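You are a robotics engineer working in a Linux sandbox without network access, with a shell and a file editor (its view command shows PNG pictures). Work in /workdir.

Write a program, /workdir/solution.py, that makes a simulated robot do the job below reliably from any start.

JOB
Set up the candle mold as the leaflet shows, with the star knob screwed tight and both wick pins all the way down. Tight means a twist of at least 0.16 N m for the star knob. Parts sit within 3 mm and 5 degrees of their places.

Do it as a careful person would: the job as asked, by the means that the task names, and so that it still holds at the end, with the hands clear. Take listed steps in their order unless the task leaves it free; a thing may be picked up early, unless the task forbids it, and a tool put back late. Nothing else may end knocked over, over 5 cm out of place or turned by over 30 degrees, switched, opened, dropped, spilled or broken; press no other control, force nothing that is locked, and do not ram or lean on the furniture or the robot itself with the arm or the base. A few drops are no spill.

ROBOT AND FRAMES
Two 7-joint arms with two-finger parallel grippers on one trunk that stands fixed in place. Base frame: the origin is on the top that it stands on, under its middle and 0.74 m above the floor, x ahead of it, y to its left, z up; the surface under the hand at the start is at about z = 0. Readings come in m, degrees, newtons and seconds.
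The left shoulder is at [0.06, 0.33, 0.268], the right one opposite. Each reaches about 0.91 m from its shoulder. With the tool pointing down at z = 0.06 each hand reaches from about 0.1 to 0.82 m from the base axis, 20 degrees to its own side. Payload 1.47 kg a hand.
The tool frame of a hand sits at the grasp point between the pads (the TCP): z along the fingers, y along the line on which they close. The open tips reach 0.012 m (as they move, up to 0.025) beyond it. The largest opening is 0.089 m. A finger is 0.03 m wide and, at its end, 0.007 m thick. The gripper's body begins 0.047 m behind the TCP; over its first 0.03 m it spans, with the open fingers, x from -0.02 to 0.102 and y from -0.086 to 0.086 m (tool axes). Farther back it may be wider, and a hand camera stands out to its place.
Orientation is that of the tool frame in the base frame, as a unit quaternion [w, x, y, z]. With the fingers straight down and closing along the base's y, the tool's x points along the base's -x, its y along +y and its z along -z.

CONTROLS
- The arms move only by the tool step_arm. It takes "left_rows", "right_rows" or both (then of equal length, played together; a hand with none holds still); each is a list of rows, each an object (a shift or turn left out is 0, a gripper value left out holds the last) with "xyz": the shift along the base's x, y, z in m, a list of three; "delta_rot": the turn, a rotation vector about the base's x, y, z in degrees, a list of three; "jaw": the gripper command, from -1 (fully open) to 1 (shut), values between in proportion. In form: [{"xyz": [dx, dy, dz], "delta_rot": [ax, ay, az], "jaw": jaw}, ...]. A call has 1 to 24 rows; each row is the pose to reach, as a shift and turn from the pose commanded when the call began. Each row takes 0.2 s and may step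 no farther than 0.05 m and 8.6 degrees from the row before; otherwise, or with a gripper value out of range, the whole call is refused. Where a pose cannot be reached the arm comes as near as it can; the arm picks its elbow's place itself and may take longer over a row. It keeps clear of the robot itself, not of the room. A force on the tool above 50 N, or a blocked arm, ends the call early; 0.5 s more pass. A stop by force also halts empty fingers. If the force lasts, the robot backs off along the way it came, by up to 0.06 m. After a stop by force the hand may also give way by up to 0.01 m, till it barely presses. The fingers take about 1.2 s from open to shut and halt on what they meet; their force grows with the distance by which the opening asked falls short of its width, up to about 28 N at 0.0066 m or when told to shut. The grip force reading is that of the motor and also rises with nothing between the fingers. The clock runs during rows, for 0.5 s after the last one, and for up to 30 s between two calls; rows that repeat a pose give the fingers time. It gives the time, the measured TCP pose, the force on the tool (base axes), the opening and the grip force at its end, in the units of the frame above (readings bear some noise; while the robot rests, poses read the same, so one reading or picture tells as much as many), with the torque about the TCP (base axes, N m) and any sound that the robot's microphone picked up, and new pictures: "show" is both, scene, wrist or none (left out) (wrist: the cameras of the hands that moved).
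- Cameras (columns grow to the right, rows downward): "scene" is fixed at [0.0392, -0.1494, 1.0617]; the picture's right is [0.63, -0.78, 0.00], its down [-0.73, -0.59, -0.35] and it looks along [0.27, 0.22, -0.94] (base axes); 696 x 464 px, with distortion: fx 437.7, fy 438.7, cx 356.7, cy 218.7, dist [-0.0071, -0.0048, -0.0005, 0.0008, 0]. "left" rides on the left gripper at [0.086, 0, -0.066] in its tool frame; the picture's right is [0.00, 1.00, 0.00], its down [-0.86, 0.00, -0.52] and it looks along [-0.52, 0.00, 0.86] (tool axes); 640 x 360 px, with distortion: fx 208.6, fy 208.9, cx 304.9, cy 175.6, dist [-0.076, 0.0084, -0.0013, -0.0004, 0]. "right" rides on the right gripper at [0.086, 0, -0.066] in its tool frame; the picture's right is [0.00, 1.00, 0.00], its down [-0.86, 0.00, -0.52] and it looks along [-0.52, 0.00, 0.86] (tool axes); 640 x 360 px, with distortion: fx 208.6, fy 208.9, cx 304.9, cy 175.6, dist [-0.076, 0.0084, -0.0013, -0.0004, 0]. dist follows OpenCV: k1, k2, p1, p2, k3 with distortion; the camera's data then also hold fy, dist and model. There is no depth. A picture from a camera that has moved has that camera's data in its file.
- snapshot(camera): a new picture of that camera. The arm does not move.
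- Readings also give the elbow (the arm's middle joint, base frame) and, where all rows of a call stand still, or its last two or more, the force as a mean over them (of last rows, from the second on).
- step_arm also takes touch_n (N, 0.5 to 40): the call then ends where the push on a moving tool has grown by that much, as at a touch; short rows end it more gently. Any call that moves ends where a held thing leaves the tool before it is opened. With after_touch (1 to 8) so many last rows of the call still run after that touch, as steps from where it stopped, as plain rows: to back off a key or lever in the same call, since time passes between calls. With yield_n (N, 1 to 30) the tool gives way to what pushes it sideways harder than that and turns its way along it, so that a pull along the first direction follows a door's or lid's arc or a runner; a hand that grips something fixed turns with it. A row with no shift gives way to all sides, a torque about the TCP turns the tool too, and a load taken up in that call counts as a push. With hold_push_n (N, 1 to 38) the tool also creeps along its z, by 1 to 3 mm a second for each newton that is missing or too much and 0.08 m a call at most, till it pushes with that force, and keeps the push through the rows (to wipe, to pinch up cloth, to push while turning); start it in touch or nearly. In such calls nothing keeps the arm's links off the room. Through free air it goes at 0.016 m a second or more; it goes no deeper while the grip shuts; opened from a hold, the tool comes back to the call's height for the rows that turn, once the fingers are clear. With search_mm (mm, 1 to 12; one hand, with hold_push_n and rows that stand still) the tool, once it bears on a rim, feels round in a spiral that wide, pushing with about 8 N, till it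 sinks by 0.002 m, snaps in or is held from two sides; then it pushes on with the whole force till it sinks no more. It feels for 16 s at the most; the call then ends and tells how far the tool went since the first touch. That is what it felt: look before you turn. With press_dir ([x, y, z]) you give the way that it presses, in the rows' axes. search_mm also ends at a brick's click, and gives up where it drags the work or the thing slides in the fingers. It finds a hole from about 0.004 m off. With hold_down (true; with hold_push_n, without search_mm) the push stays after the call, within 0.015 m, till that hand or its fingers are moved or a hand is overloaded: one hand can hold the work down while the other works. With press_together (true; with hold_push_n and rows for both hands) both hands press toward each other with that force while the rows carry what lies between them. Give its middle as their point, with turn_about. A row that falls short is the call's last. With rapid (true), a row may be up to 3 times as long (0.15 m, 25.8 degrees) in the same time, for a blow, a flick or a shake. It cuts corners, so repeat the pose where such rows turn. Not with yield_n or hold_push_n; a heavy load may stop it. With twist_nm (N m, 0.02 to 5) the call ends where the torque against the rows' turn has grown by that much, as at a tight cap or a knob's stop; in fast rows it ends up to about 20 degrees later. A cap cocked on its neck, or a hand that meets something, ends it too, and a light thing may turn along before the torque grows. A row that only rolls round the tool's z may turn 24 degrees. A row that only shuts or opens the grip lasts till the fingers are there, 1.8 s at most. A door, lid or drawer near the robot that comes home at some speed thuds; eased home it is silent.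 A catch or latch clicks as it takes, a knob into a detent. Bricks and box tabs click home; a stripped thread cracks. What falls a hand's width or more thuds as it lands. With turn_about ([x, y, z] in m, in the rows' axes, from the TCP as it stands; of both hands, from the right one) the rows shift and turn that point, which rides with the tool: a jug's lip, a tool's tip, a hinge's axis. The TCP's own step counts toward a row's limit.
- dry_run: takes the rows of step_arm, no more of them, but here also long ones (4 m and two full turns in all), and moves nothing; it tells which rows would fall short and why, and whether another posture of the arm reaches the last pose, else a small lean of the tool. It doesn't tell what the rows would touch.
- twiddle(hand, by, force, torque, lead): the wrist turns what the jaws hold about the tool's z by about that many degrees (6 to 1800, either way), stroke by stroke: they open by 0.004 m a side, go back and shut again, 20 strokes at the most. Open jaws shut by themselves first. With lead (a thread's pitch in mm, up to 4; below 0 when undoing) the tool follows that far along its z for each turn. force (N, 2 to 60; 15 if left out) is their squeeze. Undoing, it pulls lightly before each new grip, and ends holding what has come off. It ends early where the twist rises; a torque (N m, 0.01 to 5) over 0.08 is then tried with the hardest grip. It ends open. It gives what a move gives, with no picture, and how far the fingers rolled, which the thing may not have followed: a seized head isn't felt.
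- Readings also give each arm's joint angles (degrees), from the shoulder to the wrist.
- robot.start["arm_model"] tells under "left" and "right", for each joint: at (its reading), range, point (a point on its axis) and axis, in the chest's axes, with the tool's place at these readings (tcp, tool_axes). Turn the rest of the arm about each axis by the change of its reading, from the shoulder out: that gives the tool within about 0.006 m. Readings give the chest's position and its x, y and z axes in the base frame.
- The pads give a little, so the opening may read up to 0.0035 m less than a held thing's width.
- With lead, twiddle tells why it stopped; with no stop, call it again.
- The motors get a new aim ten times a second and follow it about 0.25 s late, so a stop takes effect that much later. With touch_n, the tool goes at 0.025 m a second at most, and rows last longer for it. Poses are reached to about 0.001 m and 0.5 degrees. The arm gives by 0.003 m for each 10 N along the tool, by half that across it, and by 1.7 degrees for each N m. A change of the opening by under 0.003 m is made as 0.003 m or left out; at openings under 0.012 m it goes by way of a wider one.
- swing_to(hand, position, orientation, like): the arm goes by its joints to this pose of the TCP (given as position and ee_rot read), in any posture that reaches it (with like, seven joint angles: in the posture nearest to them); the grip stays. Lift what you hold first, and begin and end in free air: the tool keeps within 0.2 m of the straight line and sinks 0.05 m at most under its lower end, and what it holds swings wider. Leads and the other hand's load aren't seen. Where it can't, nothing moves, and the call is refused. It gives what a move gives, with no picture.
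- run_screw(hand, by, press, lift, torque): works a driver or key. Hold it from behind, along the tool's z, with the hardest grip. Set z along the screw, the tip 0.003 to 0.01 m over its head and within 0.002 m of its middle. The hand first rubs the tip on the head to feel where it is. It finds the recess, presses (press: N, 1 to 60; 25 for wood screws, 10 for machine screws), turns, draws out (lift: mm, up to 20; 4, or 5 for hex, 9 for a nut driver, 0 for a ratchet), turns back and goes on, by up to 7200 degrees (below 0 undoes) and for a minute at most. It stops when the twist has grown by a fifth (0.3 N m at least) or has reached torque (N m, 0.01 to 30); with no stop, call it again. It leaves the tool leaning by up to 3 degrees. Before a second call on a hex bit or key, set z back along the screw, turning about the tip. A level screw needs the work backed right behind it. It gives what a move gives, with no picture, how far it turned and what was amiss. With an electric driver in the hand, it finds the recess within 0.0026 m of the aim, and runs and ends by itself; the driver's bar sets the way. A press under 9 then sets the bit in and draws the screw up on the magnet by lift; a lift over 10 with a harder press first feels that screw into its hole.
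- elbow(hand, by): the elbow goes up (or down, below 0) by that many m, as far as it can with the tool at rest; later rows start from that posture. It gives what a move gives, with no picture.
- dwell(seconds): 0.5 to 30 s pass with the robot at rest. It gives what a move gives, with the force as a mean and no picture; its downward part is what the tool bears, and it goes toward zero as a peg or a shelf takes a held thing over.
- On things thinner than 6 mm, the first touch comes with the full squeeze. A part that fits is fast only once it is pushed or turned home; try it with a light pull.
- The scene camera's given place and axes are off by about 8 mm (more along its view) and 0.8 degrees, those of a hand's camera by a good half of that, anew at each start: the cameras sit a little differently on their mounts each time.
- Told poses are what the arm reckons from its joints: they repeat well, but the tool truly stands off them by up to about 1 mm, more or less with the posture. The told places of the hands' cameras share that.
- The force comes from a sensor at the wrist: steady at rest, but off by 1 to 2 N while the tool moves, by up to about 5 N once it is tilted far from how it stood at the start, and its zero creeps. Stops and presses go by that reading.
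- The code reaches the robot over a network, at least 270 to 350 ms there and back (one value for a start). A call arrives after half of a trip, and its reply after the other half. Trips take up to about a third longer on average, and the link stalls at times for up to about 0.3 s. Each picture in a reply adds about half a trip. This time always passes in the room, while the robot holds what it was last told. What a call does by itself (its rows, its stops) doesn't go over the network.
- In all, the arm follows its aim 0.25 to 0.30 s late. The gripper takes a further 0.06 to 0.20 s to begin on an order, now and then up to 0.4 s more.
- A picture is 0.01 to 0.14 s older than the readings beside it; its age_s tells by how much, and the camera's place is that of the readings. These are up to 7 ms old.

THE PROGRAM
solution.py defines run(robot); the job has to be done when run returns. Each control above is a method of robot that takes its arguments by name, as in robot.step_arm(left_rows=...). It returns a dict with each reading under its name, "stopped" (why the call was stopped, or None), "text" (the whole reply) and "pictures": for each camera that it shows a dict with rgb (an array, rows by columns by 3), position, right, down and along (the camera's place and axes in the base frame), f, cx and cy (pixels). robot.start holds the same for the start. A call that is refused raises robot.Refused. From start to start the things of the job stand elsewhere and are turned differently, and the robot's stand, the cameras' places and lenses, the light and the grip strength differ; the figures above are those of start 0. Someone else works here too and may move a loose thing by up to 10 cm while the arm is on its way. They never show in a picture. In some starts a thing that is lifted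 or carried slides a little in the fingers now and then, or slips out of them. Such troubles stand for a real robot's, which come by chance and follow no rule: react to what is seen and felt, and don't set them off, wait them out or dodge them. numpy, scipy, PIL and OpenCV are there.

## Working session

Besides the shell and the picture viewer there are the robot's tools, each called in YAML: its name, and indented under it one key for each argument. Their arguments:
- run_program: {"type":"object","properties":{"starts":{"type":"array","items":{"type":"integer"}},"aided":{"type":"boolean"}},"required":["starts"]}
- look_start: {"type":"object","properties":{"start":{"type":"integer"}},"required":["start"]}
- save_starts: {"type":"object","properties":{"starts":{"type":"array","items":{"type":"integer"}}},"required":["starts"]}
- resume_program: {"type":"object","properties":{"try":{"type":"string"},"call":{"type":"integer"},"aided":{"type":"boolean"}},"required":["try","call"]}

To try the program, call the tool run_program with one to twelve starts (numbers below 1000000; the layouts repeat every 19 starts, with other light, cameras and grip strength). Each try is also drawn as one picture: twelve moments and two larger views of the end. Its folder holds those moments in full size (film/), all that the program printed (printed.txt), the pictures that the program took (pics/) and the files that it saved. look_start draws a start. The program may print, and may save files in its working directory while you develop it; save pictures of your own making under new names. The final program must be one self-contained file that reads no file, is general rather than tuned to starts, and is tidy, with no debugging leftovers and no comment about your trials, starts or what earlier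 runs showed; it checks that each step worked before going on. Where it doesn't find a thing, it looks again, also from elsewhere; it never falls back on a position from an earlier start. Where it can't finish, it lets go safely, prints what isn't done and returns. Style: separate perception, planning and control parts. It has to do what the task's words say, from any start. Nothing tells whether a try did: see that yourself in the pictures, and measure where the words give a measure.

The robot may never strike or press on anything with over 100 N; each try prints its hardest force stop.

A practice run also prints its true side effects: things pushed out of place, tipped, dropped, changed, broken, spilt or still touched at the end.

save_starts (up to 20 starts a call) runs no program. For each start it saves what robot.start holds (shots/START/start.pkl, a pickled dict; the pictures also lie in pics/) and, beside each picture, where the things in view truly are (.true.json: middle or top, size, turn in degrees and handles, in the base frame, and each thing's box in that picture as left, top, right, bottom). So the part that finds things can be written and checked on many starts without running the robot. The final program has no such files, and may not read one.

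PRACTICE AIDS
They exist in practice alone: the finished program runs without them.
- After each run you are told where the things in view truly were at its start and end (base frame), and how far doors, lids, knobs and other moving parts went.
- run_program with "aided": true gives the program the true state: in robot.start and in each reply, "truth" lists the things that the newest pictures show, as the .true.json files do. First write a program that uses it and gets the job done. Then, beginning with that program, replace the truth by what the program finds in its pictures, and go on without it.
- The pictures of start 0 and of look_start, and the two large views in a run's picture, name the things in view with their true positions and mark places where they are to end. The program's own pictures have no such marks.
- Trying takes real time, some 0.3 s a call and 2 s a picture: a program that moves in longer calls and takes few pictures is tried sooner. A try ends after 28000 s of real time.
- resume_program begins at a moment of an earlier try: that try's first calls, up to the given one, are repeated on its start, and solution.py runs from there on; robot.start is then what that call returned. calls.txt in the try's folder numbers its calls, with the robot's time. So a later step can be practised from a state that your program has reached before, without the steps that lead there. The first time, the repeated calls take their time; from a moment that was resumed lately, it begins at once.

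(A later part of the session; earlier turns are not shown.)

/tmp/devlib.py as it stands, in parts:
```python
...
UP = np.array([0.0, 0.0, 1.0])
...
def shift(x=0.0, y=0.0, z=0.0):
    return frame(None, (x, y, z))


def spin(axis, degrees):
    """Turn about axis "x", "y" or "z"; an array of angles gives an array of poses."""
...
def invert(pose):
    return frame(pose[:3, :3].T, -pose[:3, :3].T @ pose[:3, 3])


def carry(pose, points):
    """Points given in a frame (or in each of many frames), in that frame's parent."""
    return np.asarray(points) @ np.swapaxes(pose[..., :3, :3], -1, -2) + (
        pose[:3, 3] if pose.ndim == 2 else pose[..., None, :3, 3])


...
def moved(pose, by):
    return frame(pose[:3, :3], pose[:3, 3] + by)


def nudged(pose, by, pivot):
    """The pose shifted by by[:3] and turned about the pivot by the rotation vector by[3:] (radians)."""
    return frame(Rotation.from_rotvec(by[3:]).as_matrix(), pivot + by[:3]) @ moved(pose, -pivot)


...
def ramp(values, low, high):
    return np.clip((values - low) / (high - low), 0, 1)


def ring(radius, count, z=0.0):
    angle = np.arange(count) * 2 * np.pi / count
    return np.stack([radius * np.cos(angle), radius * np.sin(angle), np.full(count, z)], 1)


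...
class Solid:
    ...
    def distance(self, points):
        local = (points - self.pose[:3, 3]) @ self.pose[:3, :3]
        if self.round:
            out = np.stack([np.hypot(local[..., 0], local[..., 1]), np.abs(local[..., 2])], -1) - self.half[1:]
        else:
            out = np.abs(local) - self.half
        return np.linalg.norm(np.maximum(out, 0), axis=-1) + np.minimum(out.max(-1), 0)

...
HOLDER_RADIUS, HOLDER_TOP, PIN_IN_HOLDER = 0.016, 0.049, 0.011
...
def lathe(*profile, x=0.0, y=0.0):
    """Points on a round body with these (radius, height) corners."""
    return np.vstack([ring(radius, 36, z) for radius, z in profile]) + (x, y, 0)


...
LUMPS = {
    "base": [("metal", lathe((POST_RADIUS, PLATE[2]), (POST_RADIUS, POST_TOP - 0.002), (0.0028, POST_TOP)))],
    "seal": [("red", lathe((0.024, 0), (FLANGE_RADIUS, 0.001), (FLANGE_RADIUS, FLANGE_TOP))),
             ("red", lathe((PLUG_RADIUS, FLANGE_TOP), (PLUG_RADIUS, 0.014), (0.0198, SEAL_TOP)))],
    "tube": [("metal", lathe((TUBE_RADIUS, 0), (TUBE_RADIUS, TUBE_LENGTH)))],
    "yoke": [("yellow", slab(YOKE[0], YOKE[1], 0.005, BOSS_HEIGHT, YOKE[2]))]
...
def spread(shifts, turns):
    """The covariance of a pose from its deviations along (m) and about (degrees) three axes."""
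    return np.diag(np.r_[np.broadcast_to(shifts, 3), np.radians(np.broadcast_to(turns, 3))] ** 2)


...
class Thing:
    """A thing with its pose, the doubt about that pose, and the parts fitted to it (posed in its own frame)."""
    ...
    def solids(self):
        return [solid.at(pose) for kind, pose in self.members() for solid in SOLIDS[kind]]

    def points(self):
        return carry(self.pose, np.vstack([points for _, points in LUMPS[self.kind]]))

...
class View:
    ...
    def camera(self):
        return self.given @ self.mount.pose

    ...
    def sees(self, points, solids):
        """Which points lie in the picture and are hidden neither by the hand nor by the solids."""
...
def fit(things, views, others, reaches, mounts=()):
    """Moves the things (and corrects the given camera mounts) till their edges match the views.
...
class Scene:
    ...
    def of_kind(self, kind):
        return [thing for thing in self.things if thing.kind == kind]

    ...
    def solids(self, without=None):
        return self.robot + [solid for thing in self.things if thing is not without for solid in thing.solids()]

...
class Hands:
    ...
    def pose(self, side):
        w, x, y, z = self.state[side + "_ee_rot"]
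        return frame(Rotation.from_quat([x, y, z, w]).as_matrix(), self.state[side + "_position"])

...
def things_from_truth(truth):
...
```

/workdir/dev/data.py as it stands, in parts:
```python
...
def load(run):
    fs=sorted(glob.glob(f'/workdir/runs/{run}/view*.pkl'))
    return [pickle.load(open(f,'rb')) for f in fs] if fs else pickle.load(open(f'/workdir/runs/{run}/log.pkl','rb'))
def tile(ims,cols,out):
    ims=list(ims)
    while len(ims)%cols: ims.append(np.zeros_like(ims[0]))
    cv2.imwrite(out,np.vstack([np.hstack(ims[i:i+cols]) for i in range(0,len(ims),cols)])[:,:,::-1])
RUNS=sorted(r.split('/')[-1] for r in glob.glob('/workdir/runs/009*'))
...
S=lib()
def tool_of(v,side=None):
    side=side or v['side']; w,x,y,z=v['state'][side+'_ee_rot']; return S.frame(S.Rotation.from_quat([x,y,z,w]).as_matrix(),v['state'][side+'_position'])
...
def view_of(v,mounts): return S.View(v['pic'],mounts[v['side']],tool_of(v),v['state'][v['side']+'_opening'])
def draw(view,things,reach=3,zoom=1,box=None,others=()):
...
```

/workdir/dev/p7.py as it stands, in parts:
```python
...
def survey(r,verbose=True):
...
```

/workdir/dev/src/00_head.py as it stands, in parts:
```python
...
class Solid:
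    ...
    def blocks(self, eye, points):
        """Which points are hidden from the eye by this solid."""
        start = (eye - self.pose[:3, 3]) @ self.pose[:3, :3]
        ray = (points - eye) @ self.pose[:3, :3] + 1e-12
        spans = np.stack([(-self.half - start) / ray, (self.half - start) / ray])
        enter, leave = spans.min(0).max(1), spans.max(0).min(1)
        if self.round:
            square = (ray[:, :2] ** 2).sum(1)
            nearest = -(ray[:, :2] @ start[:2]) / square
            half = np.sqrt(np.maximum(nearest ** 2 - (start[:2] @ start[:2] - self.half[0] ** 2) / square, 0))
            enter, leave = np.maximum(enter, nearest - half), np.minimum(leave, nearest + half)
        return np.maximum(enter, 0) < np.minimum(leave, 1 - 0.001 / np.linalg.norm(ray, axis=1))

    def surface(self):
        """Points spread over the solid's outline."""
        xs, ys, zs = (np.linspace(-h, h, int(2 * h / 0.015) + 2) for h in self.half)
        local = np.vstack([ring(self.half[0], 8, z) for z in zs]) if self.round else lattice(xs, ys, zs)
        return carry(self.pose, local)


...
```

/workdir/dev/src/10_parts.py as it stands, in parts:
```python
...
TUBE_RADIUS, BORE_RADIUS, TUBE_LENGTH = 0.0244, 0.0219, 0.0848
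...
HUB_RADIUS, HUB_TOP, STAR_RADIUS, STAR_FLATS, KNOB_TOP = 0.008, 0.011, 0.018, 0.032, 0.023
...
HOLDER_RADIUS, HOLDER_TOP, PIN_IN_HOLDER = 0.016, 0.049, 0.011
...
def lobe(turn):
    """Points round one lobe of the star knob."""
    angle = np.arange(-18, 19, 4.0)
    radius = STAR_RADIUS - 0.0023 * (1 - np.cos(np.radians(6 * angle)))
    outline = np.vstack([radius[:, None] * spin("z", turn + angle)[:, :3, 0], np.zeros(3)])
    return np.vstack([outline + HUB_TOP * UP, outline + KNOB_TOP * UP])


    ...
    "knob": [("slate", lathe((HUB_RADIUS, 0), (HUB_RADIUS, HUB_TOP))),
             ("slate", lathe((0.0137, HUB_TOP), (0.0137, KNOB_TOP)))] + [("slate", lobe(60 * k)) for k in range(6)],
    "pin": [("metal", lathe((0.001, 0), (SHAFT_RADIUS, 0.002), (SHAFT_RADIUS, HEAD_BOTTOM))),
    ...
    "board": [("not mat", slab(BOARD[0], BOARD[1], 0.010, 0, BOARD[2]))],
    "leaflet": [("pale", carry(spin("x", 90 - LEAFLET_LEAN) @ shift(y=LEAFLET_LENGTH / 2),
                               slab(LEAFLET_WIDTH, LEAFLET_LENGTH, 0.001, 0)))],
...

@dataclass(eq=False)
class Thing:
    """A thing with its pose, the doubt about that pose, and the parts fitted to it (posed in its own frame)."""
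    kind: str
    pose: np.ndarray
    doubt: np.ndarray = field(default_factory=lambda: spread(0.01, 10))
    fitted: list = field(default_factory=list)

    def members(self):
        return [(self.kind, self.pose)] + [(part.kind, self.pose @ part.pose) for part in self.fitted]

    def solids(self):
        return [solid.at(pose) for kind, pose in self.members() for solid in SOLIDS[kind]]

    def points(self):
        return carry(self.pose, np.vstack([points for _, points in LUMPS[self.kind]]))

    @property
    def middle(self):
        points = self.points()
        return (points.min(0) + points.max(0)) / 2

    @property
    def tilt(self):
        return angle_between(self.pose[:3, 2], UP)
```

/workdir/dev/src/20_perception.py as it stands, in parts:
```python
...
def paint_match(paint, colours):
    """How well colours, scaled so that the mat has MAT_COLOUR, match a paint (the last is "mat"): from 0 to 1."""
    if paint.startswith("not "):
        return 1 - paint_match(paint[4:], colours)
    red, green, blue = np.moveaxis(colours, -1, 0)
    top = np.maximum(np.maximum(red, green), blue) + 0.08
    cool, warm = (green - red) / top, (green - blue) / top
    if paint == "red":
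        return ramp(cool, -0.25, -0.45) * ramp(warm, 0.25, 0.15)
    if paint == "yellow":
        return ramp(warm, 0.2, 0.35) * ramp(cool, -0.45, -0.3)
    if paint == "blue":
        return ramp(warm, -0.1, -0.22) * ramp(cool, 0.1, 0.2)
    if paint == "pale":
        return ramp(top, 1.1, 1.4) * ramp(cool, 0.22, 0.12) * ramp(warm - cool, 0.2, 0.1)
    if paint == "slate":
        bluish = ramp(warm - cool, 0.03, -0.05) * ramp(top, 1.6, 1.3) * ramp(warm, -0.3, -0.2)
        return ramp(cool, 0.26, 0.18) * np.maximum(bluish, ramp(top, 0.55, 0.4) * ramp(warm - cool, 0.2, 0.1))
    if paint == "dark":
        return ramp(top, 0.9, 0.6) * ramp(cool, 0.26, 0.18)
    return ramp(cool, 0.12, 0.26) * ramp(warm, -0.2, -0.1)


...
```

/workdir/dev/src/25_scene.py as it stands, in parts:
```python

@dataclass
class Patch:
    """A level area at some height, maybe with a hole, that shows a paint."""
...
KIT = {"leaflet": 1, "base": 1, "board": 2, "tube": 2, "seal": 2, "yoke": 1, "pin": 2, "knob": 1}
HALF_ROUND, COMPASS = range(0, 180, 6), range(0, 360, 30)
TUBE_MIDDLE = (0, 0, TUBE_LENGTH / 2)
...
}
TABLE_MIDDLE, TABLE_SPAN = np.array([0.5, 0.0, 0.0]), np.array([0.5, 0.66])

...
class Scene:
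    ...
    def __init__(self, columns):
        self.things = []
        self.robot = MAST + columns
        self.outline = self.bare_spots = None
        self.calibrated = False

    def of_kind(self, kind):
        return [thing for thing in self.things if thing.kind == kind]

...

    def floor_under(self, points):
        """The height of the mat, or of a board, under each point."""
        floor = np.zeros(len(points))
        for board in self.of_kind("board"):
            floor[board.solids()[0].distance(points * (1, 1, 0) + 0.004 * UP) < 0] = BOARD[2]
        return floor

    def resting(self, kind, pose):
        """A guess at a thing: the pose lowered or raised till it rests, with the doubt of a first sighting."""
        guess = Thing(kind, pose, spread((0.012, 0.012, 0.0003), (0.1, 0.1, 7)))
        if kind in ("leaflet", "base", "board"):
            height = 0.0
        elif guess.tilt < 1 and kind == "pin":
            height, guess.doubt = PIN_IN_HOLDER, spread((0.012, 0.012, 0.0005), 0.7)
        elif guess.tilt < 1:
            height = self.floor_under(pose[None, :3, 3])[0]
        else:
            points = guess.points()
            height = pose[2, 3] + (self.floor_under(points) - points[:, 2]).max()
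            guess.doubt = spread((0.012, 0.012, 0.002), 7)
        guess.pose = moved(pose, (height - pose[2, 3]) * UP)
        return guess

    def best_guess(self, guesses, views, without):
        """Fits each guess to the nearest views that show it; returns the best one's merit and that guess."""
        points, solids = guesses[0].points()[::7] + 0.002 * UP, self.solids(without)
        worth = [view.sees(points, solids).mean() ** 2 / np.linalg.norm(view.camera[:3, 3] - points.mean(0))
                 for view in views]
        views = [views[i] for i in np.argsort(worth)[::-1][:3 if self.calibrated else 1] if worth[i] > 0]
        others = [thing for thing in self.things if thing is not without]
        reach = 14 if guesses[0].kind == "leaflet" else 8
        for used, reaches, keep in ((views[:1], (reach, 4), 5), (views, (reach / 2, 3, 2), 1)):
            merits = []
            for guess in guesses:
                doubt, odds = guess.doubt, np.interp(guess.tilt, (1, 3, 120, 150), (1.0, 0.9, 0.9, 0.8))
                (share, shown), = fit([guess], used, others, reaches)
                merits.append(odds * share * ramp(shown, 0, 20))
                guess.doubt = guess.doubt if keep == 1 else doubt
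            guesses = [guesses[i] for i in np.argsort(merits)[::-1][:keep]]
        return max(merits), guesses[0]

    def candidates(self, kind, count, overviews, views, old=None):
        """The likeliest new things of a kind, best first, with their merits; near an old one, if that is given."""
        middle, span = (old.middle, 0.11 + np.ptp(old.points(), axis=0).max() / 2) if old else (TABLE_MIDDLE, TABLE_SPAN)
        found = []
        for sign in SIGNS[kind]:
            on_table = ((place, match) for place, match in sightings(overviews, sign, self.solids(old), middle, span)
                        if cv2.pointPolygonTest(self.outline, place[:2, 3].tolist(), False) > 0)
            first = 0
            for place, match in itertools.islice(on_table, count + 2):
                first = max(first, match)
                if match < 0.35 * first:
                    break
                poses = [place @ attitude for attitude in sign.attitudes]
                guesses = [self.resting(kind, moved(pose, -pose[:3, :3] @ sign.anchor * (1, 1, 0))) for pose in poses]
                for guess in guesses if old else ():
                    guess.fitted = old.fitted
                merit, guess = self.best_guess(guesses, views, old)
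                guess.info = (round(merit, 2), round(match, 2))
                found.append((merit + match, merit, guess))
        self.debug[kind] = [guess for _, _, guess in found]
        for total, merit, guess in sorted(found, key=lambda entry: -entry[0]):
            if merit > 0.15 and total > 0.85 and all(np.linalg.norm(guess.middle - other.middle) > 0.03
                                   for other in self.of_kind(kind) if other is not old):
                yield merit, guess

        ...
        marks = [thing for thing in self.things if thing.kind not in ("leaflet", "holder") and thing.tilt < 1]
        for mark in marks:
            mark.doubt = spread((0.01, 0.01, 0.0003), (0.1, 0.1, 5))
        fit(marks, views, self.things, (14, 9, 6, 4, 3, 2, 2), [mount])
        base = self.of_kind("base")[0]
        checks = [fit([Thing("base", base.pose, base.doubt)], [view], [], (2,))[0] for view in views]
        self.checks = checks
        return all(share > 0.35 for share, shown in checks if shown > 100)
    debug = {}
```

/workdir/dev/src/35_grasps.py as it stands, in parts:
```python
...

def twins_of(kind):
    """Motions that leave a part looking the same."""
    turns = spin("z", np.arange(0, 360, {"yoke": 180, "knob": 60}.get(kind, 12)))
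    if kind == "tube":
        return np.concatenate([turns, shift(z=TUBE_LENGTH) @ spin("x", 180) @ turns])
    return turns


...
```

```bash
cd /workdir/dev; python3 - <<'E'
s=open('src/00_head.py').read()
a=s.index('        start = (eye - self.pose'); b=s.index('    def surface(self)')
s=s[:a]+'''        start = self.pose[:3, :3].T @ (eye - self.pose[:3, 3])[:, None]
        ray = self.pose[:3, :3].T @ (points - eye).T + 1e-12
        through, half = -start / ray, np.abs(self.half[:, None] / ray)
        enter, leave = (through - half).max(0), (through + half).min(0)
        if self.round:
            square = ray[0] ** 2 + ray[1] ** 2
            through = -(start[0] * ray[0] + start[1] * ray[1]) / square
            half = np.sqrt(np.maximum(through ** 2 - (start[0] ** 2 + start[1] ** 2 - self.half[0] ** 2) / square, 0))
            enter, leave = np.maximum(enter, through - half), np.minimum(leave, through + half)
        return np.maximum(enter, 0) < np.minimum(leave, 1 - 0.001 / np.linalg.norm(ray, axis=0))

'''+s[b:]
open('src/00_head.py','w').write(s)
E
cat > p10.py <<'E'
from p7 import *
ims=[]
for r in ['009_start19','009_start32','009_start37','009_start29']:
    L,M,sc=survey(r,False); k=sc.of_kind('knob')[0]; pickle.dump((M,sc),open(f'/tmp/sc_{r}.pkl','wb'))
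    V=[(view_of(v,M),v['tag']) for v in L]; V=[(np.linalg.norm(v.camera[:3,3]-k.middle),t,v) for v,t in V if v.sees(k.points()[::9]+0.002*S.UP,sc.solids(k)).mean()>0.6]; V.sort(key=lambda x:x[0])
    print(r,[(round(a,2).item(),t) for a,t,_ in V[:5]])
    ims+=[draw(v,[k],3,4,(k.middle,32,28),sc.things) for _,_,v in (V*2)[:5]]
tile(ims,5,'/tmp/a.png')
E
time python3 p10.py
```

```text
009_start19 [(0.16, 'knob near'), (0.24, 'knob hover'), (0.29, 'pin near'), (0.3, 'pin hover'), (0.3, 'seal hover')]
009_start32 [(0.24, 'tube hover'), (0.3, 'seal hover'), (0.55, 'survey'), (0.56, 'survey')]
009_start37 [(0.23, 'pin near'), (0.25, 'pin hover'), (0.31, 'tube hover'), (0.36, 'cal'), (0.39, 'cal')]
009_start29 [(0.14, 'knob near'), (0.22, 'knob hover'), (0.26, 'tube near'), (0.28, 'pin near'), (0.29, 'pin hover')]
real	0m58.372s
user	1m9.535s
sys	0m0.415s
```

View /tmp/a.png

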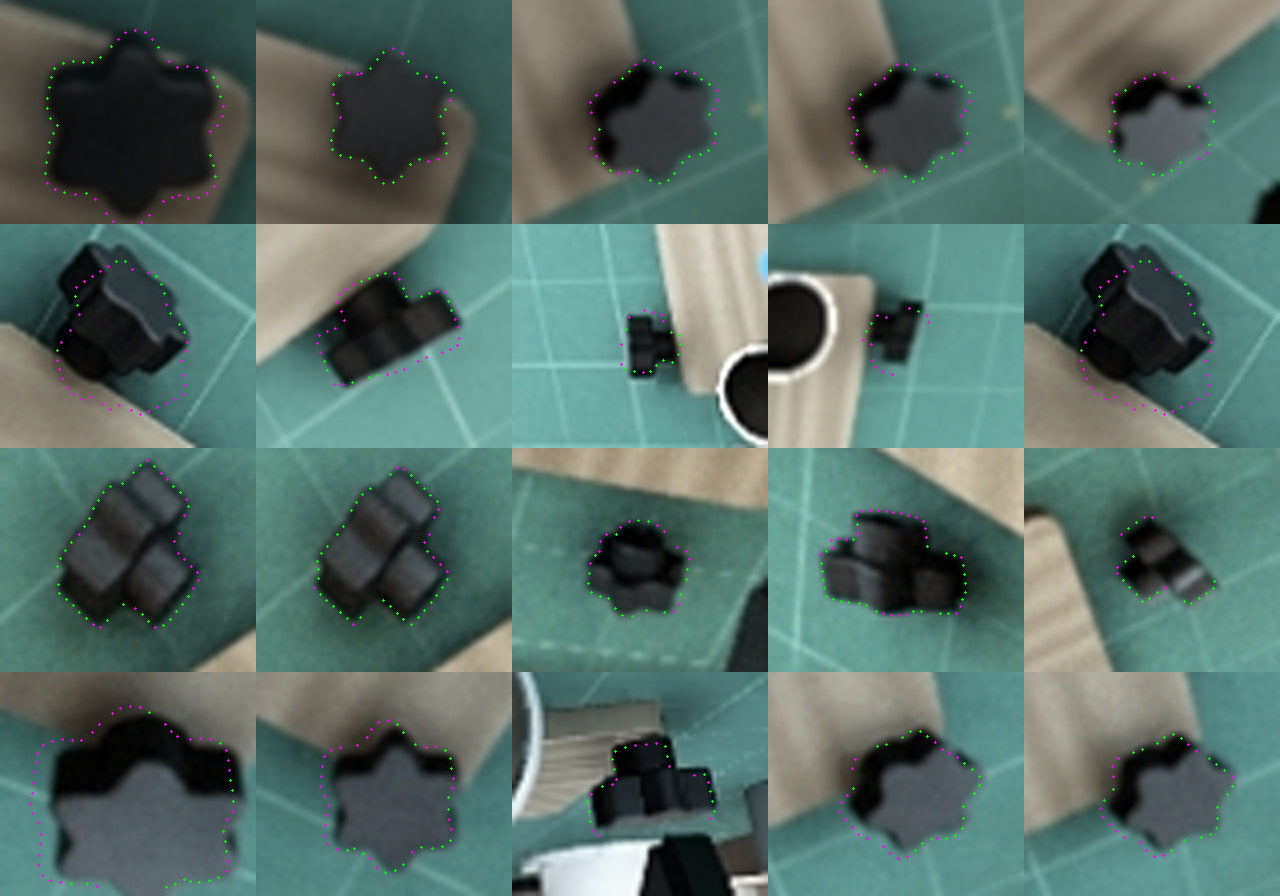

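```bash
cd /workdir/dev; python3 - <<'E'
s=open('src/25_scene.py').read()
a=s.index('    def resting(self'); b=s.index('    def best_guess(self')
s=s[:a]+'''    def resting(self, kind, pose):
        """Guesses at a thing, with the doubt of a first sighting: the pose at each height at which it could rest."""
        guess = Thing(kind, pose, spread((0.012, 0.012, 0.0003), (0.1, 0.1, 7)))
        heights = set(self.floor_under(pose[:3, 3] + ring(0.012, 8)))
        if kind in ("leaflet", "base", "board"):
            heights = {0.0}
        elif kind == "pin" and guess.tilt < 1:
            heights, guess.doubt = {PIN_IN_HOLDER}, spread((0.012, 0.012, 0.0005), 0.7)
        elif guess.tilt >= 1:
            points, guess.doubt = guess.points(), spread((0.012, 0.012, 0.002), 7)
            heights = {round(pose[2, 3] + (floor - points[:, 2]).max(), 3)
                       for floor in (min(heights), self.floor_under(points))}
        return [Thing(kind, moved(pose, (height - pose[2, 3]) * UP), guess.doubt) for height in heights]

'''+s[b:]
s=s.replace('''                guesses = [self.resting(kind, moved(pose, -pose[:3, :3] @ sign.anchor * (1, 1, 0))) for pose in poses]
''','''                guesses = [guess for pose in poses
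                           for guess in self.resting(kind, moved(pose, -pose[:3, :3] @ sign.anchor * (1, 1, 0)))]
''')
s=s.replace('''    debug = {}
''','''
    def shows(self, thing, view):
        """Whether enough of a thing is in view to tell if it is there."""
        points = np.vstack([solid.surface() for solid in thing.solids()]) * (1, 1, 0.95) + 0.002 * UP
        return view.sees(points, self.solids(thing)).mean() > 0.5

    def follow(self, thing, view, old):
        """Fits a new guess at the old thing to one view; returns its confirmed share and that guess."""
        guess = Thing(thing.kind, thing.pose, thing.doubt + DRIFT, thing.fitted)
        (share, _), = fit([guess], [view], [other for other in self.things if other is not old], (5, 3, 2))
        return share, guess

    def refind(self, thing, views):
        """The best of a thing's known pose and of what the newest view shows near it."""
        known = Thing(thing.kind, thing.pose, thing.doubt + 9 * DRIFT, thing.fitted)
        options = [self.best_guess([known], views, thing)]
        options += itertools.islice(self.candidates(thing.kind, 1, views[-1:], views, thing), 1)
        return max(options, key=lambda option: option[0])[1]

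    debug = {}
''')
s=s.replace("TABLE_MIDDLE, TABLE_SPAN =","DRIFT = spread((0.001, 0.001, 0.0001), (0.1, 0.1, 1))\nTABLE_MIDDLE, TABLE_SPAN =")
open('src/25_scene.py','w').write(s)
E
cat > p11.py <<'E'
from p7 import *
import collections,os
def cached(r):
    f=f'/tmp/sc_{r}.pkl'
    if not os.path.exists(f): L,M,sc=survey(r,False); pickle.dump((M,sc),open(f,'wb'))
    return (load(r),)+pickle.load(open(f,'rb'))
def err(u,truth):
    T=[t for t in S.things_from_truth(truth) if t.kind==u.kind]
    if not T: return 99,0
    d=[np.linalg.norm(S.carry(u.pose,[0,0,t.height/2])-t.centre) if u.kind not in('leaflet','board') else np.linalg.norm(u.pose[:3,3]-t.pose[:3,3]) for t in T]
    return min(d)*1000,T[int(np.argmin(d))].raw['tilt']
if __name__=='__main__':
  true=collections.defaultdict(list); false=collections.defaultdict(list); rng=np.random.default_rng(0)
  for r in RUNS:
    L,M,sc=cached(r); out=r; prev=None
    for v in L:
        if v['tag'] in('survey','cal'): continue
        V=view_of(v,M); kind,tag=v['tag'].split(); focus=tool_of(v)[:3,3]
        tgt=min(sc.of_kind(kind),key=lambda t:np.linalg.norm((t.middle-focus)[:2]))
        t0=time.time(); g=sc.refind(tgt,[prev,V] if tag=='near' else [V]); prev=V; sh,g=sc.follow(g,V,tgt); tgt.pose,tgt.doubt=g.pose,g.doubt
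        e,tt=err(tgt,v['truth']); out+=f' {kind[:2]}.{tag[0]}:{e:.1f}({sh*100:.0f})'+(f'T{tgt.tilt:.0f}/{tt}' if tgt.tilt>3 or tt>3 else '')
        for t in sc.things:
            if t.kind!='holder' and np.linalg.norm((t.middle-focus)[:2])<0.22 and sc.shows(t,V):
                sh,g=sc.follow(t,V,t); e,_=err(g,v['truth']); name=t.kind+('L' if t.tilt>45 else '')
                if e<5: true[name].append(sh); t.pose,t.doubt=g.pose,g.doubt
                elif e<98: out+=f' !{t.kind}:{e:.0f}({sh*100:.0f})'
                a=rng.uniform(0,6.3); d=rng.uniform(0.015,0.06); f=S.Thing(t.kind,S.nudged(t.pose,np.array([d*np.cos(a),d*np.sin(a),0,0,0,rng.normal()*0.2]),t.middle),t.doubt)
                if sc.shows(f,V) or 1: false[name].append(sc.follow(f,V,t)[0])
    print(out,flush=True)
  for k in true: print(k,len(true[k]),'true',np.percentile(true[k],[0,5,20,50]).round(2),'false',np.percentile(false[k],[50,80,95,100]).round(2))
E
rm /tmp/sc_*; time python3 p11.py
```

```text
009_start19 se.h:0.8(93) pi.h:1.6(67) pi.n:1.3(71) yo.h:1.1(80) kn.h:9.5(68) !knob:9(68) kn.n:9.7(76) !knob:10(76) se.h:0.6(98) tu.h:0.8(78) pi.h:1.2(82) pi.n:1.4(80) tu.h:1.2(67)T91/90 tu.n:0.9(71)T90/90
009_start21 se.h:1.7(94) pi.h:1.5(81) pi.n:1.2(81) se.h:1.3(96) yo.h:0.5(93) kn.h:1.5(98) kn.n:2.1(95) tu.h:1.2(75) tu.h:1.8(74) pi.h:1.5(79) pi.n:1.6(77)
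009_start22 se.h:0.4(95) tu.h:1.2(75) pi.h:1.5(78) pi.n:1.2(79) kn.h:1.0(81) kn.n:1.7(76) se.h:0.7(97) tu.h:4.6(37)T92/90 tu.n:1.4(44)T88/90 pi.h:1.4(81) pi.n:1.2(82) yo.h:1.1(89)
009_start23 se.h:1.5(73) pi.h:0.4(76) pi.n:0.8(78) yo.h:1.6(84) kn.h:3.1(93)T178/0 kn.n:2.0(56) tu.h:0.6(74) se.h:0.2(97) pi.h:1.0(62) pi.n:0.8(60)
009_start27 se.h:2.6(96)T23/24 pi.h:0.6(71) pi.n:0.3(75) yo.h:0.6(86) kn.h:1.2(77) kn.n:1.4(57) se.h:0.7(96) tu.h:1.1(77) pi.h:1.2(80) pi.n:1.1(82) tu.h:2.3(62)T90/90 tu.n:0.9(65)T90/90
009_start29 se.h:1.5(85)T17/17 pi.h:0.9(72) pi.n:0.9(72) yo.h:0.5(82) kn.h:10.4(87) !knob:10(87) kn.n:1.7(57) se.h:1.3(97) tu.h:0.7(77) pi.h:0.3(81) pi.n:0.6(81) tu.h:1.5(73)T90/90 tu.n:0.6(70)T90/90
009_start32 se.h:0.7(94) pi.h:0.9(77) pi.n:0.9(80) tu.h:1.6(79) yo.h:0.6(92) tu.h:1.2(79) se.h:0.2(97) pi.h:1.1(68) pi.n:1.0(73)
009_start35 se.h:0.4(98) tu.h:1.1(79) kn.h:10.1(79) !knob:10(80) kn.n:10.6(55) !knob:11(57) pi.h:1.3(86) pi.n:1.0(86) se.h:0.8(93)T16/17 tu.h:1.7(62) !knob:11(12) pi.h:0.6(73) pi.n:1.0(83) yo.h:0.4(82)
009_start37 se.h:1.5(97) tu.h:2.2(76) pi.h:0.9(78) pi.n:0.6(82) yo.h:0.2(82) se.h:0.5(99) tu.h:1.2(76) pi.h:1.0(84) pi.n:0.7(79)
board 90 true [0.56 0.8  0.92 0.95] false [0.01 0.08 0.37 0.53]
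seal 85 true [0.73 0.84 0.92 0.95] false [0.01 0.05 0.08 0.17]
pin 83 true [0.55 0.61 0.66 0.76] false [0.04 0.08 0.14 0.37]
knob 29 true [0.4  0.48 0.56 0.81] false [0.   0.03 0.08 0.2 ]
base 37 true [0.48 0.59 0.65 0.71] false [0.09 0.12 0.19 0.3 ]
tube 63 true [0.5  0.57 0.68 0.74] false [0.07 0.11 0.16 0.24]
yoke 45 true [0.7  0.77 0.84 0.89] false [0.02 0.09 0.27 0.68]
tubeL 19 true [0.37 0.37 0.39 0.44] false [0.07 0.08 0.09 0.09]
leaflet 5 true [0.08 0.22 0.64 0.9 ] false [0.05 0.06 0.06 0.06]
knobL 6 true [0.38 0.42 0.54 0.6 ] false [0.02 0.03 0.06 0.07]
real	2m59.167s
user	3m24.239s
sys	0m0.340s
```

```bash
cd /workdir/dev; cat > p12.py <<'E'
from p11 import *
from scipy.optimize import minimize
D=[]
for r in RUNS+['010_start5','010_start7']:
    L,M,sc=cached(r); k=sc.of_kind('knob')[0]
    V=[view_of(v,M) for v in L if v['tag'] in('knob hover','knob near')]
    if len(V)==2 and k.tilt<5: D.append((r,V,k,[t for t in sc.things if t.kind in('board','leaflet')]))
def setk(R,amp,core,hub,top,p=1):
    def lobe(turn):
        a=np.arange(-18,19,4.0); rad=R-amp*(1-np.cos(np.radians(6*a)))
        o=np.vstack([rad[:,None]*S.spin('z',turn+a)[:,:3,0],np.zeros(3)]); return np.vstack([o+hub*S.UP,o+top*S.UP])
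    S.LUMPS['knob']=[('slate',S.lathe((0.008,0),(0.008,hub))),('slate',S.lathe((core,hub),(core,top)))]+[('slate',lobe(60*k)) for k in range(6)]
def score(x,show=False):
    setk(*(np.array(x)/1000)); tot=[];ims=[]
    for r,V,k,o in D:
        for v in V:
            g=S.Thing('knob',S.moved(k.pose,(0,0,0.009-k.pose[2,3])),S.spread((0.003,0.003,0.0001),(0.1,0.1,5))); (sh,n),=S.fit([g],[v],o,(5,3,2)); tot.append(sh)
            if show and v is V[1]: ims.append(draw(v,[g],2,4,(g.middle,38,34),o))
    if show: tile(ims[:8],4,'/tmp/a.png'); print(np.round(tot,2))
    return -np.mean(tot)
x0=[18,2.3,13.7,11,23]; print(score(x0))
res=minimize(score,x0,method='Nelder-Mead',options=dict(maxfev=90,initial_simplex=[x0]+list(np.array(x0)+np.diag([-0.5,-0.3,-0.4,1,-1]))))
print(res.x.round(2),res.fun); score(res.x,True)
E
time python3 p12.py
```

```text
-0.678028838380804
[17.7   2.6  13.61 11.7  22.31] -0.7778448645544827
[0.71 0.74 0.95 0.81 0.82 0.91 0.91 0.88 0.85 0.67 0.86 0.77 0.84 0.76 0.85 0.64 0.6  0.42]
real	0m58.278s
user	1m3.818s
sys	0m0.596s
```

View /tmp/a.png

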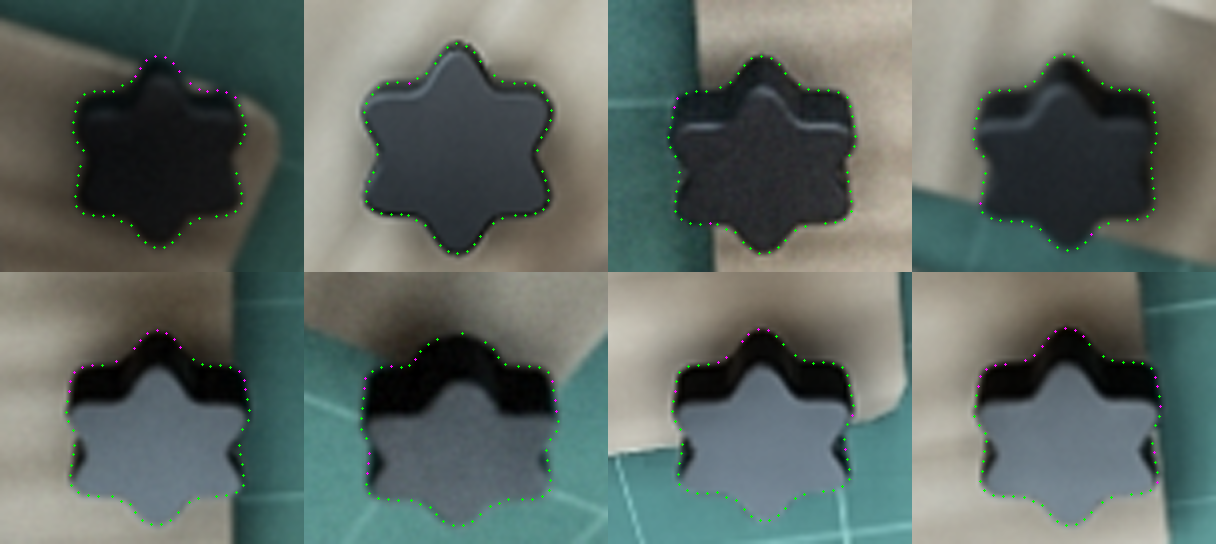

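```bash
cd /workdir/dev; python3 - <<'E'
s=open('src/10_parts.py').read()
s=s.replace("radius = STAR_RADIUS - 0.0023 * (1 - np.cos(np.radians(6 * angle)))","radius = 0.0151 + 0.0026 * np.cos(np.radians(6 * angle))")
s=s.replace("np.vstack([outline + HUB_TOP * UP, outline + KNOB_TOP * UP])","np.vstack([outline + 0.0116 * UP, outline + 0.0224 * UP])")
s=s.replace("lathe((0.0137, HUB_TOP), (0.0137, KNOB_TOP))","lathe((0.0136, 0.0116), (0.0136, 0.0224))")
s=s.replace('''    "leaflet": [("pale", carry''','''    "holder": [("not mat", lathe((HOLDER_RADIUS, 0), (HOLDER_RADIUS, HOLDER_TOP)))],
    "leaflet": [("pale", carry''')
s=s.replace('''@dataclass(eq=False)
class Thing:''','''def spread_about(joint, shifts, turns, middle):
    """The same for deviations along and about a joint's axes, for a body whose middle lies elsewhere."""
    axes = joint[:3, :3]
    lever = np.block([[axes, np.cross(axes.T, middle - joint[:3, 3]).T], [np.zeros((3, 3)), axes]])
    return lever @ spread(shifts, turns) @ lever.T


def twins_of(kind, step=12):
    """Motions that leave a part looking the same; round parts turn in these steps."""
    turns = spin("z", np.arange(0, 360, {"base": 180, "board": 180, "yoke": 180, "knob": 60}.get(kind, step)))
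    if kind == "tube":
        return np.concatenate([turns, shift(z=TUBE_LENGTH) @ spin("x", 180) @ turns])
    return turns


def nearest_twin(kind, pose, like):
    """Of the poses in which a part looks the same, the one that is turned most like another."""
    twins = pose @ twins_of(kind, 0.5)
    return twins[(twins[:, :3, :3] * like[:3, :3]).sum((1, 2)).argmax()]


@dataclass(eq=False)
class Thing:''')
s=s.replace('''    @property
    def middle(self):''','''    def gap_to(self, pose):
        """How far the thing's points lie from where they would be in that pose, at the most."""
        own = np.vstack([points for _, points in LUMPS[self.kind]])
        return np.linalg.norm(carry(nearest_twin(self.kind, pose, self.pose), own) - self.points(), axis=1).max()

    @property
    def middle(self):''')
open('src/10_parts.py','w').write(s)

s=open('src/35_grasps.py').read()
a=s.index('def twins_of(kind)'); b=s.index('@dataclass\nclass Visit')
s=s[:a]+s[b:]
open('src/35_grasps.py','w').write(s)

s=open('src/20_perception.py').read()
s=s.replace('''        return ramp(cool, 0.26, 0.18) * np.maximum(bluish, ramp(top, 0.55, 0.4) * ramp(warm - cool, 0.2, 0.1))
''','''        black = np.maximum(ramp(top, 0.55, 0.4) * ramp(warm - cool, 0.2, 0.1), ramp(top, 0.36, 0.26))
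        return ramp(cool, 0.26, 0.18) * np.maximum(bluish, black)
''')
open('src/20_perception.py','w').write(s)

s=open('src/25_scene.py').read()
a=s.index('    def floor_under(self'); b=s.index('    def resting(self')
s=s[:a]+'''    def floor_under(self, points, margin=0.0):
        """The height of the mat, a board or the base plate under each point; they count as wider by the margin."""
        floor = np.zeros(len(points))
        for thing in self.of_kind("board") + self.of_kind("base"):
            plate = thing.solids()[0]
            floor[plate.distance(points * (1, 1, 0) + plate.half[2] * UP) < margin] = 2 * plate.half[2]
        return floor

    def odds_of(self, guess):
        """How likely a pose is before looking: most parts stand upright, and none floats or cuts into a board."""
        if guess.kind in FLAT_LYING:
            return 1.0
        points = guess.points()
        sunk, lifted = ((points[:, 2] - self.floor_under(points, margin)).min() for margin in (-0.002, 0.002))
        odds = np.interp(guess.tilt, (1.5, 3, 120, 150), (1.0, 0.9, 0.9, 0.8))
        return odds * (0.6 if sunk < -0.004 or lifted > 0.004 else 1.0)

'''+s[b:]
s=s.replace('''        if kind in ("leaflet", "base", "board"):
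            heights''','''        if kind in FLAT_LYING:
            heights''')
s=s.replace("HALF_ROUND, COMPASS =",'FLAT_LYING = ("leaflet", "base", "board")\nHALF_ROUND, COMPASS =')
s=s.replace('''                doubt, odds = guess.doubt, np.interp(guess.tilt, (1, 3, 120, 150), (1.0, 0.9, 0.9, 0.8))
''','''                doubt = guess.doubt
''').replace("merits.append(odds * share","merits.append(self.odds_of(guess) * share")
s=s.replace('''    debug = {}
''','''    def update(self, views, focus, target=None):
        """Checks the things near the focus, and most closely the target, in the newest view.

        Things that are gone are taken off the list. Returns how far any of them has moved.
        """
        view, farthest = views[-1], 0.0
        for thing in sorted(self.things, key=lambda thing: thing is not target):
            if thing is not target and (thing is self.held or thing.kind == "holder" or not self.shows(thing, view)
                                        or np.linalg.norm((thing.middle - focus)[:2]) > 0.22):
                continue
            closely = thing is target and thing.kind != "base"
            share, guess = self.follow(self.refind(thing, views) if closely else thing, view, thing)
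            if share < 0.35:
                share, guess = self.follow(self.refind(thing, [view]), view, thing)
            self.shares[thing] = share
            if share > 0.25:
                farthest = max(farthest, thing.gap_to(guess.pose) / (3 if thing.kind in ("leaflet", "board") else 1))
                thing.pose, thing.doubt = guess.pose, guess.doubt
            elif thing.kind not in ("leaflet", "board"):
                self.lose(thing)
                farthest = np.inf
        return farthest

    def lose(self, thing):
        self.things.remove(thing)
        if thing.kind == "base":
            self.last_fitted = thing.fitted

    def measure_held(self, view, tool):
        """Fits the held part, which may have slid or swivelled between the pads; returns whether it was found."""
        part, others = self.held, [thing for thing in self.things if thing is not self.held]
        pads, fits = tool @ shift(z=0.015), []
        for scale, reaches in ((1, (6, 3, 2)), (4, (18, 10, 5, 3, 2))):
            doubt = spread_about(pads, np.array([0.0005 * scale, 0.0012, 0.0005]), (1, 2.5 * scale, 1), part.middle)
            guess = Thing(part.kind, part.pose, doubt + spread((0, 0, 0.003 * scale), 0))
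            (share, _), = fit([guess], [view], others, reaches)
            fits.append((share / scale ** 0.1, guess))
        share, guess = max(fits, key=lambda entry: entry[0])
        self.shares[part] = share
        if share > 0.25:
            part.pose = guess.pose
        return share > 0.25

    def measure_on(self, mold, part, view, play):
        """Fits a part on the mold by itself, within a play (m) of its pose there; returns its confirmed share."""
        guess = Thing(part.kind, mold.pose @ part.pose, spread(play * np.array([1, 1, 0.5]), play * 600))
        rest = Thing("base", mold.pose, fitted=[other for other in mold.fitted if other is not part])
        others = [thing for thing in self.things if thing is not mold] + [rest]
        (share, shown), = fit([guess], [view], others, (6, 3, 2))
        if share > 0.3:
            part.pose = invert(mold.pose) @ guess.pose
        self.shares[part] = share
        return share if shown >= 20 else None

    debug = {}
    shares = {}
''')
s=s.replace("        self.calibrated = False\n","        self.calibrated = False\n        self.held = None\n        self.last_fitted = []\n")
s=s.replace('''                for guess in guesses if old else ():
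                    guess.fitted = old.fitted
''','''                for guess in guesses if kind == "base" else ():
                    guess.fitted = old.fitted if old else self.last_fitted
''')
open('src/25_scene.py','w').write(s)
E
sed -i 's/  for r in RUNS:/  for r in sys.argv[1:] or RUNS:/' p11.py; rm /tmp/sc_*; time python3 p11.py 009_start19 009_start23 009_start29 009_start35 009_start27 | cut -c1-260
```

```text
009_start19 se.h:0.8(94) pi.h:1.6(67) pi.n:1.3(71) yo.h:1.1(80) kn.h:0.9(70) kn.n:1.4(73) se.h:0.6(98) tu.h:0.8(78) pi.h:1.2(82) pi.n:1.4(80) tu.h:1.2(67)T91/90 tu.n:0.9(71)T90/90
009_start23 se.h:1.5(73) pi.h:0.4(76) pi.n:0.8(78) yo.h:1.6(84) kn.h:2.9(90) kn.n:2.2(90) tu.h:0.6(74) se.h:0.2(97) pi.h:1.0(62) pi.n:0.8(60)
009_start29 se.h:1.5(85)T17/17 pi.h:0.9(72) pi.n:0.9(72) yo.h:0.5(82) kn.h:0.9(92) kn.n:1.1(75) se.h:1.3(97) tu.h:0.7(77) pi.h:0.3(81) pi.n:0.6(81) tu.h:1.5(73)T90/90 tu.n:0.6(70)T90/90
009_start35 se.h:0.4(98) tu.h:1.1(79) kn.h:0.7(94) kn.n:1.2(91) pi.h:1.3(86) pi.n:1.0(86) se.h:0.8(93)T16/17 tu.h:1.7(62) pi.h:0.6(73) pi.n:1.0(83) yo.h:0.4(82)
009_start27 se.h:1.6(96)T23/24 pi.h:0.6(71) pi.n:0.6(77) yo.h:0.6(86) kn.h:1.2(91) kn.n:1.0(89) se.h:0.7(96) tu.h:1.1(77) pi.h:1.2(80) pi.n:1.1(82) tu.h:2.3(62)T90/90 tu.n:0.9(65)T90/90
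board 50 true [0.65 0.79 0.91 0.95] false [0.02 0.07 0.12 0.4 ]
seal 46 true [0.73 0.81 0.87 0.94] false [0.01 0.05 0.08 0.09]
pin 47 true [0.55 0.6  0.65 0.73] false [0.03 0.09 0.13 0.17]
knob 28 true [0.49 0.54 0.71 0.83] false [0.01 0.03 0.09 0.17]
base 22 true [0.48 0.56 0.64 0.7 ] false [0.08 0.12 0.15 0.15]
tube 31 true [0.5  0.56 0.62 0.73] false [0.07 0.1  0.14 0.16]
yoke 25 true [0.7  0.77 0.81 0.89] false [0.02 0.04 0.19 0.32]
tubeL 16 true [0.37 0.38 0.4  0.47] false [0.06 0.09 0.14 0.16]
leaflet 1 true [0.9 0.9 0.9 0.9] false [0.04 0.04 0.04 0.04]
real	1m44.472s
user	1m58.407s
sys	0m0.272s
```

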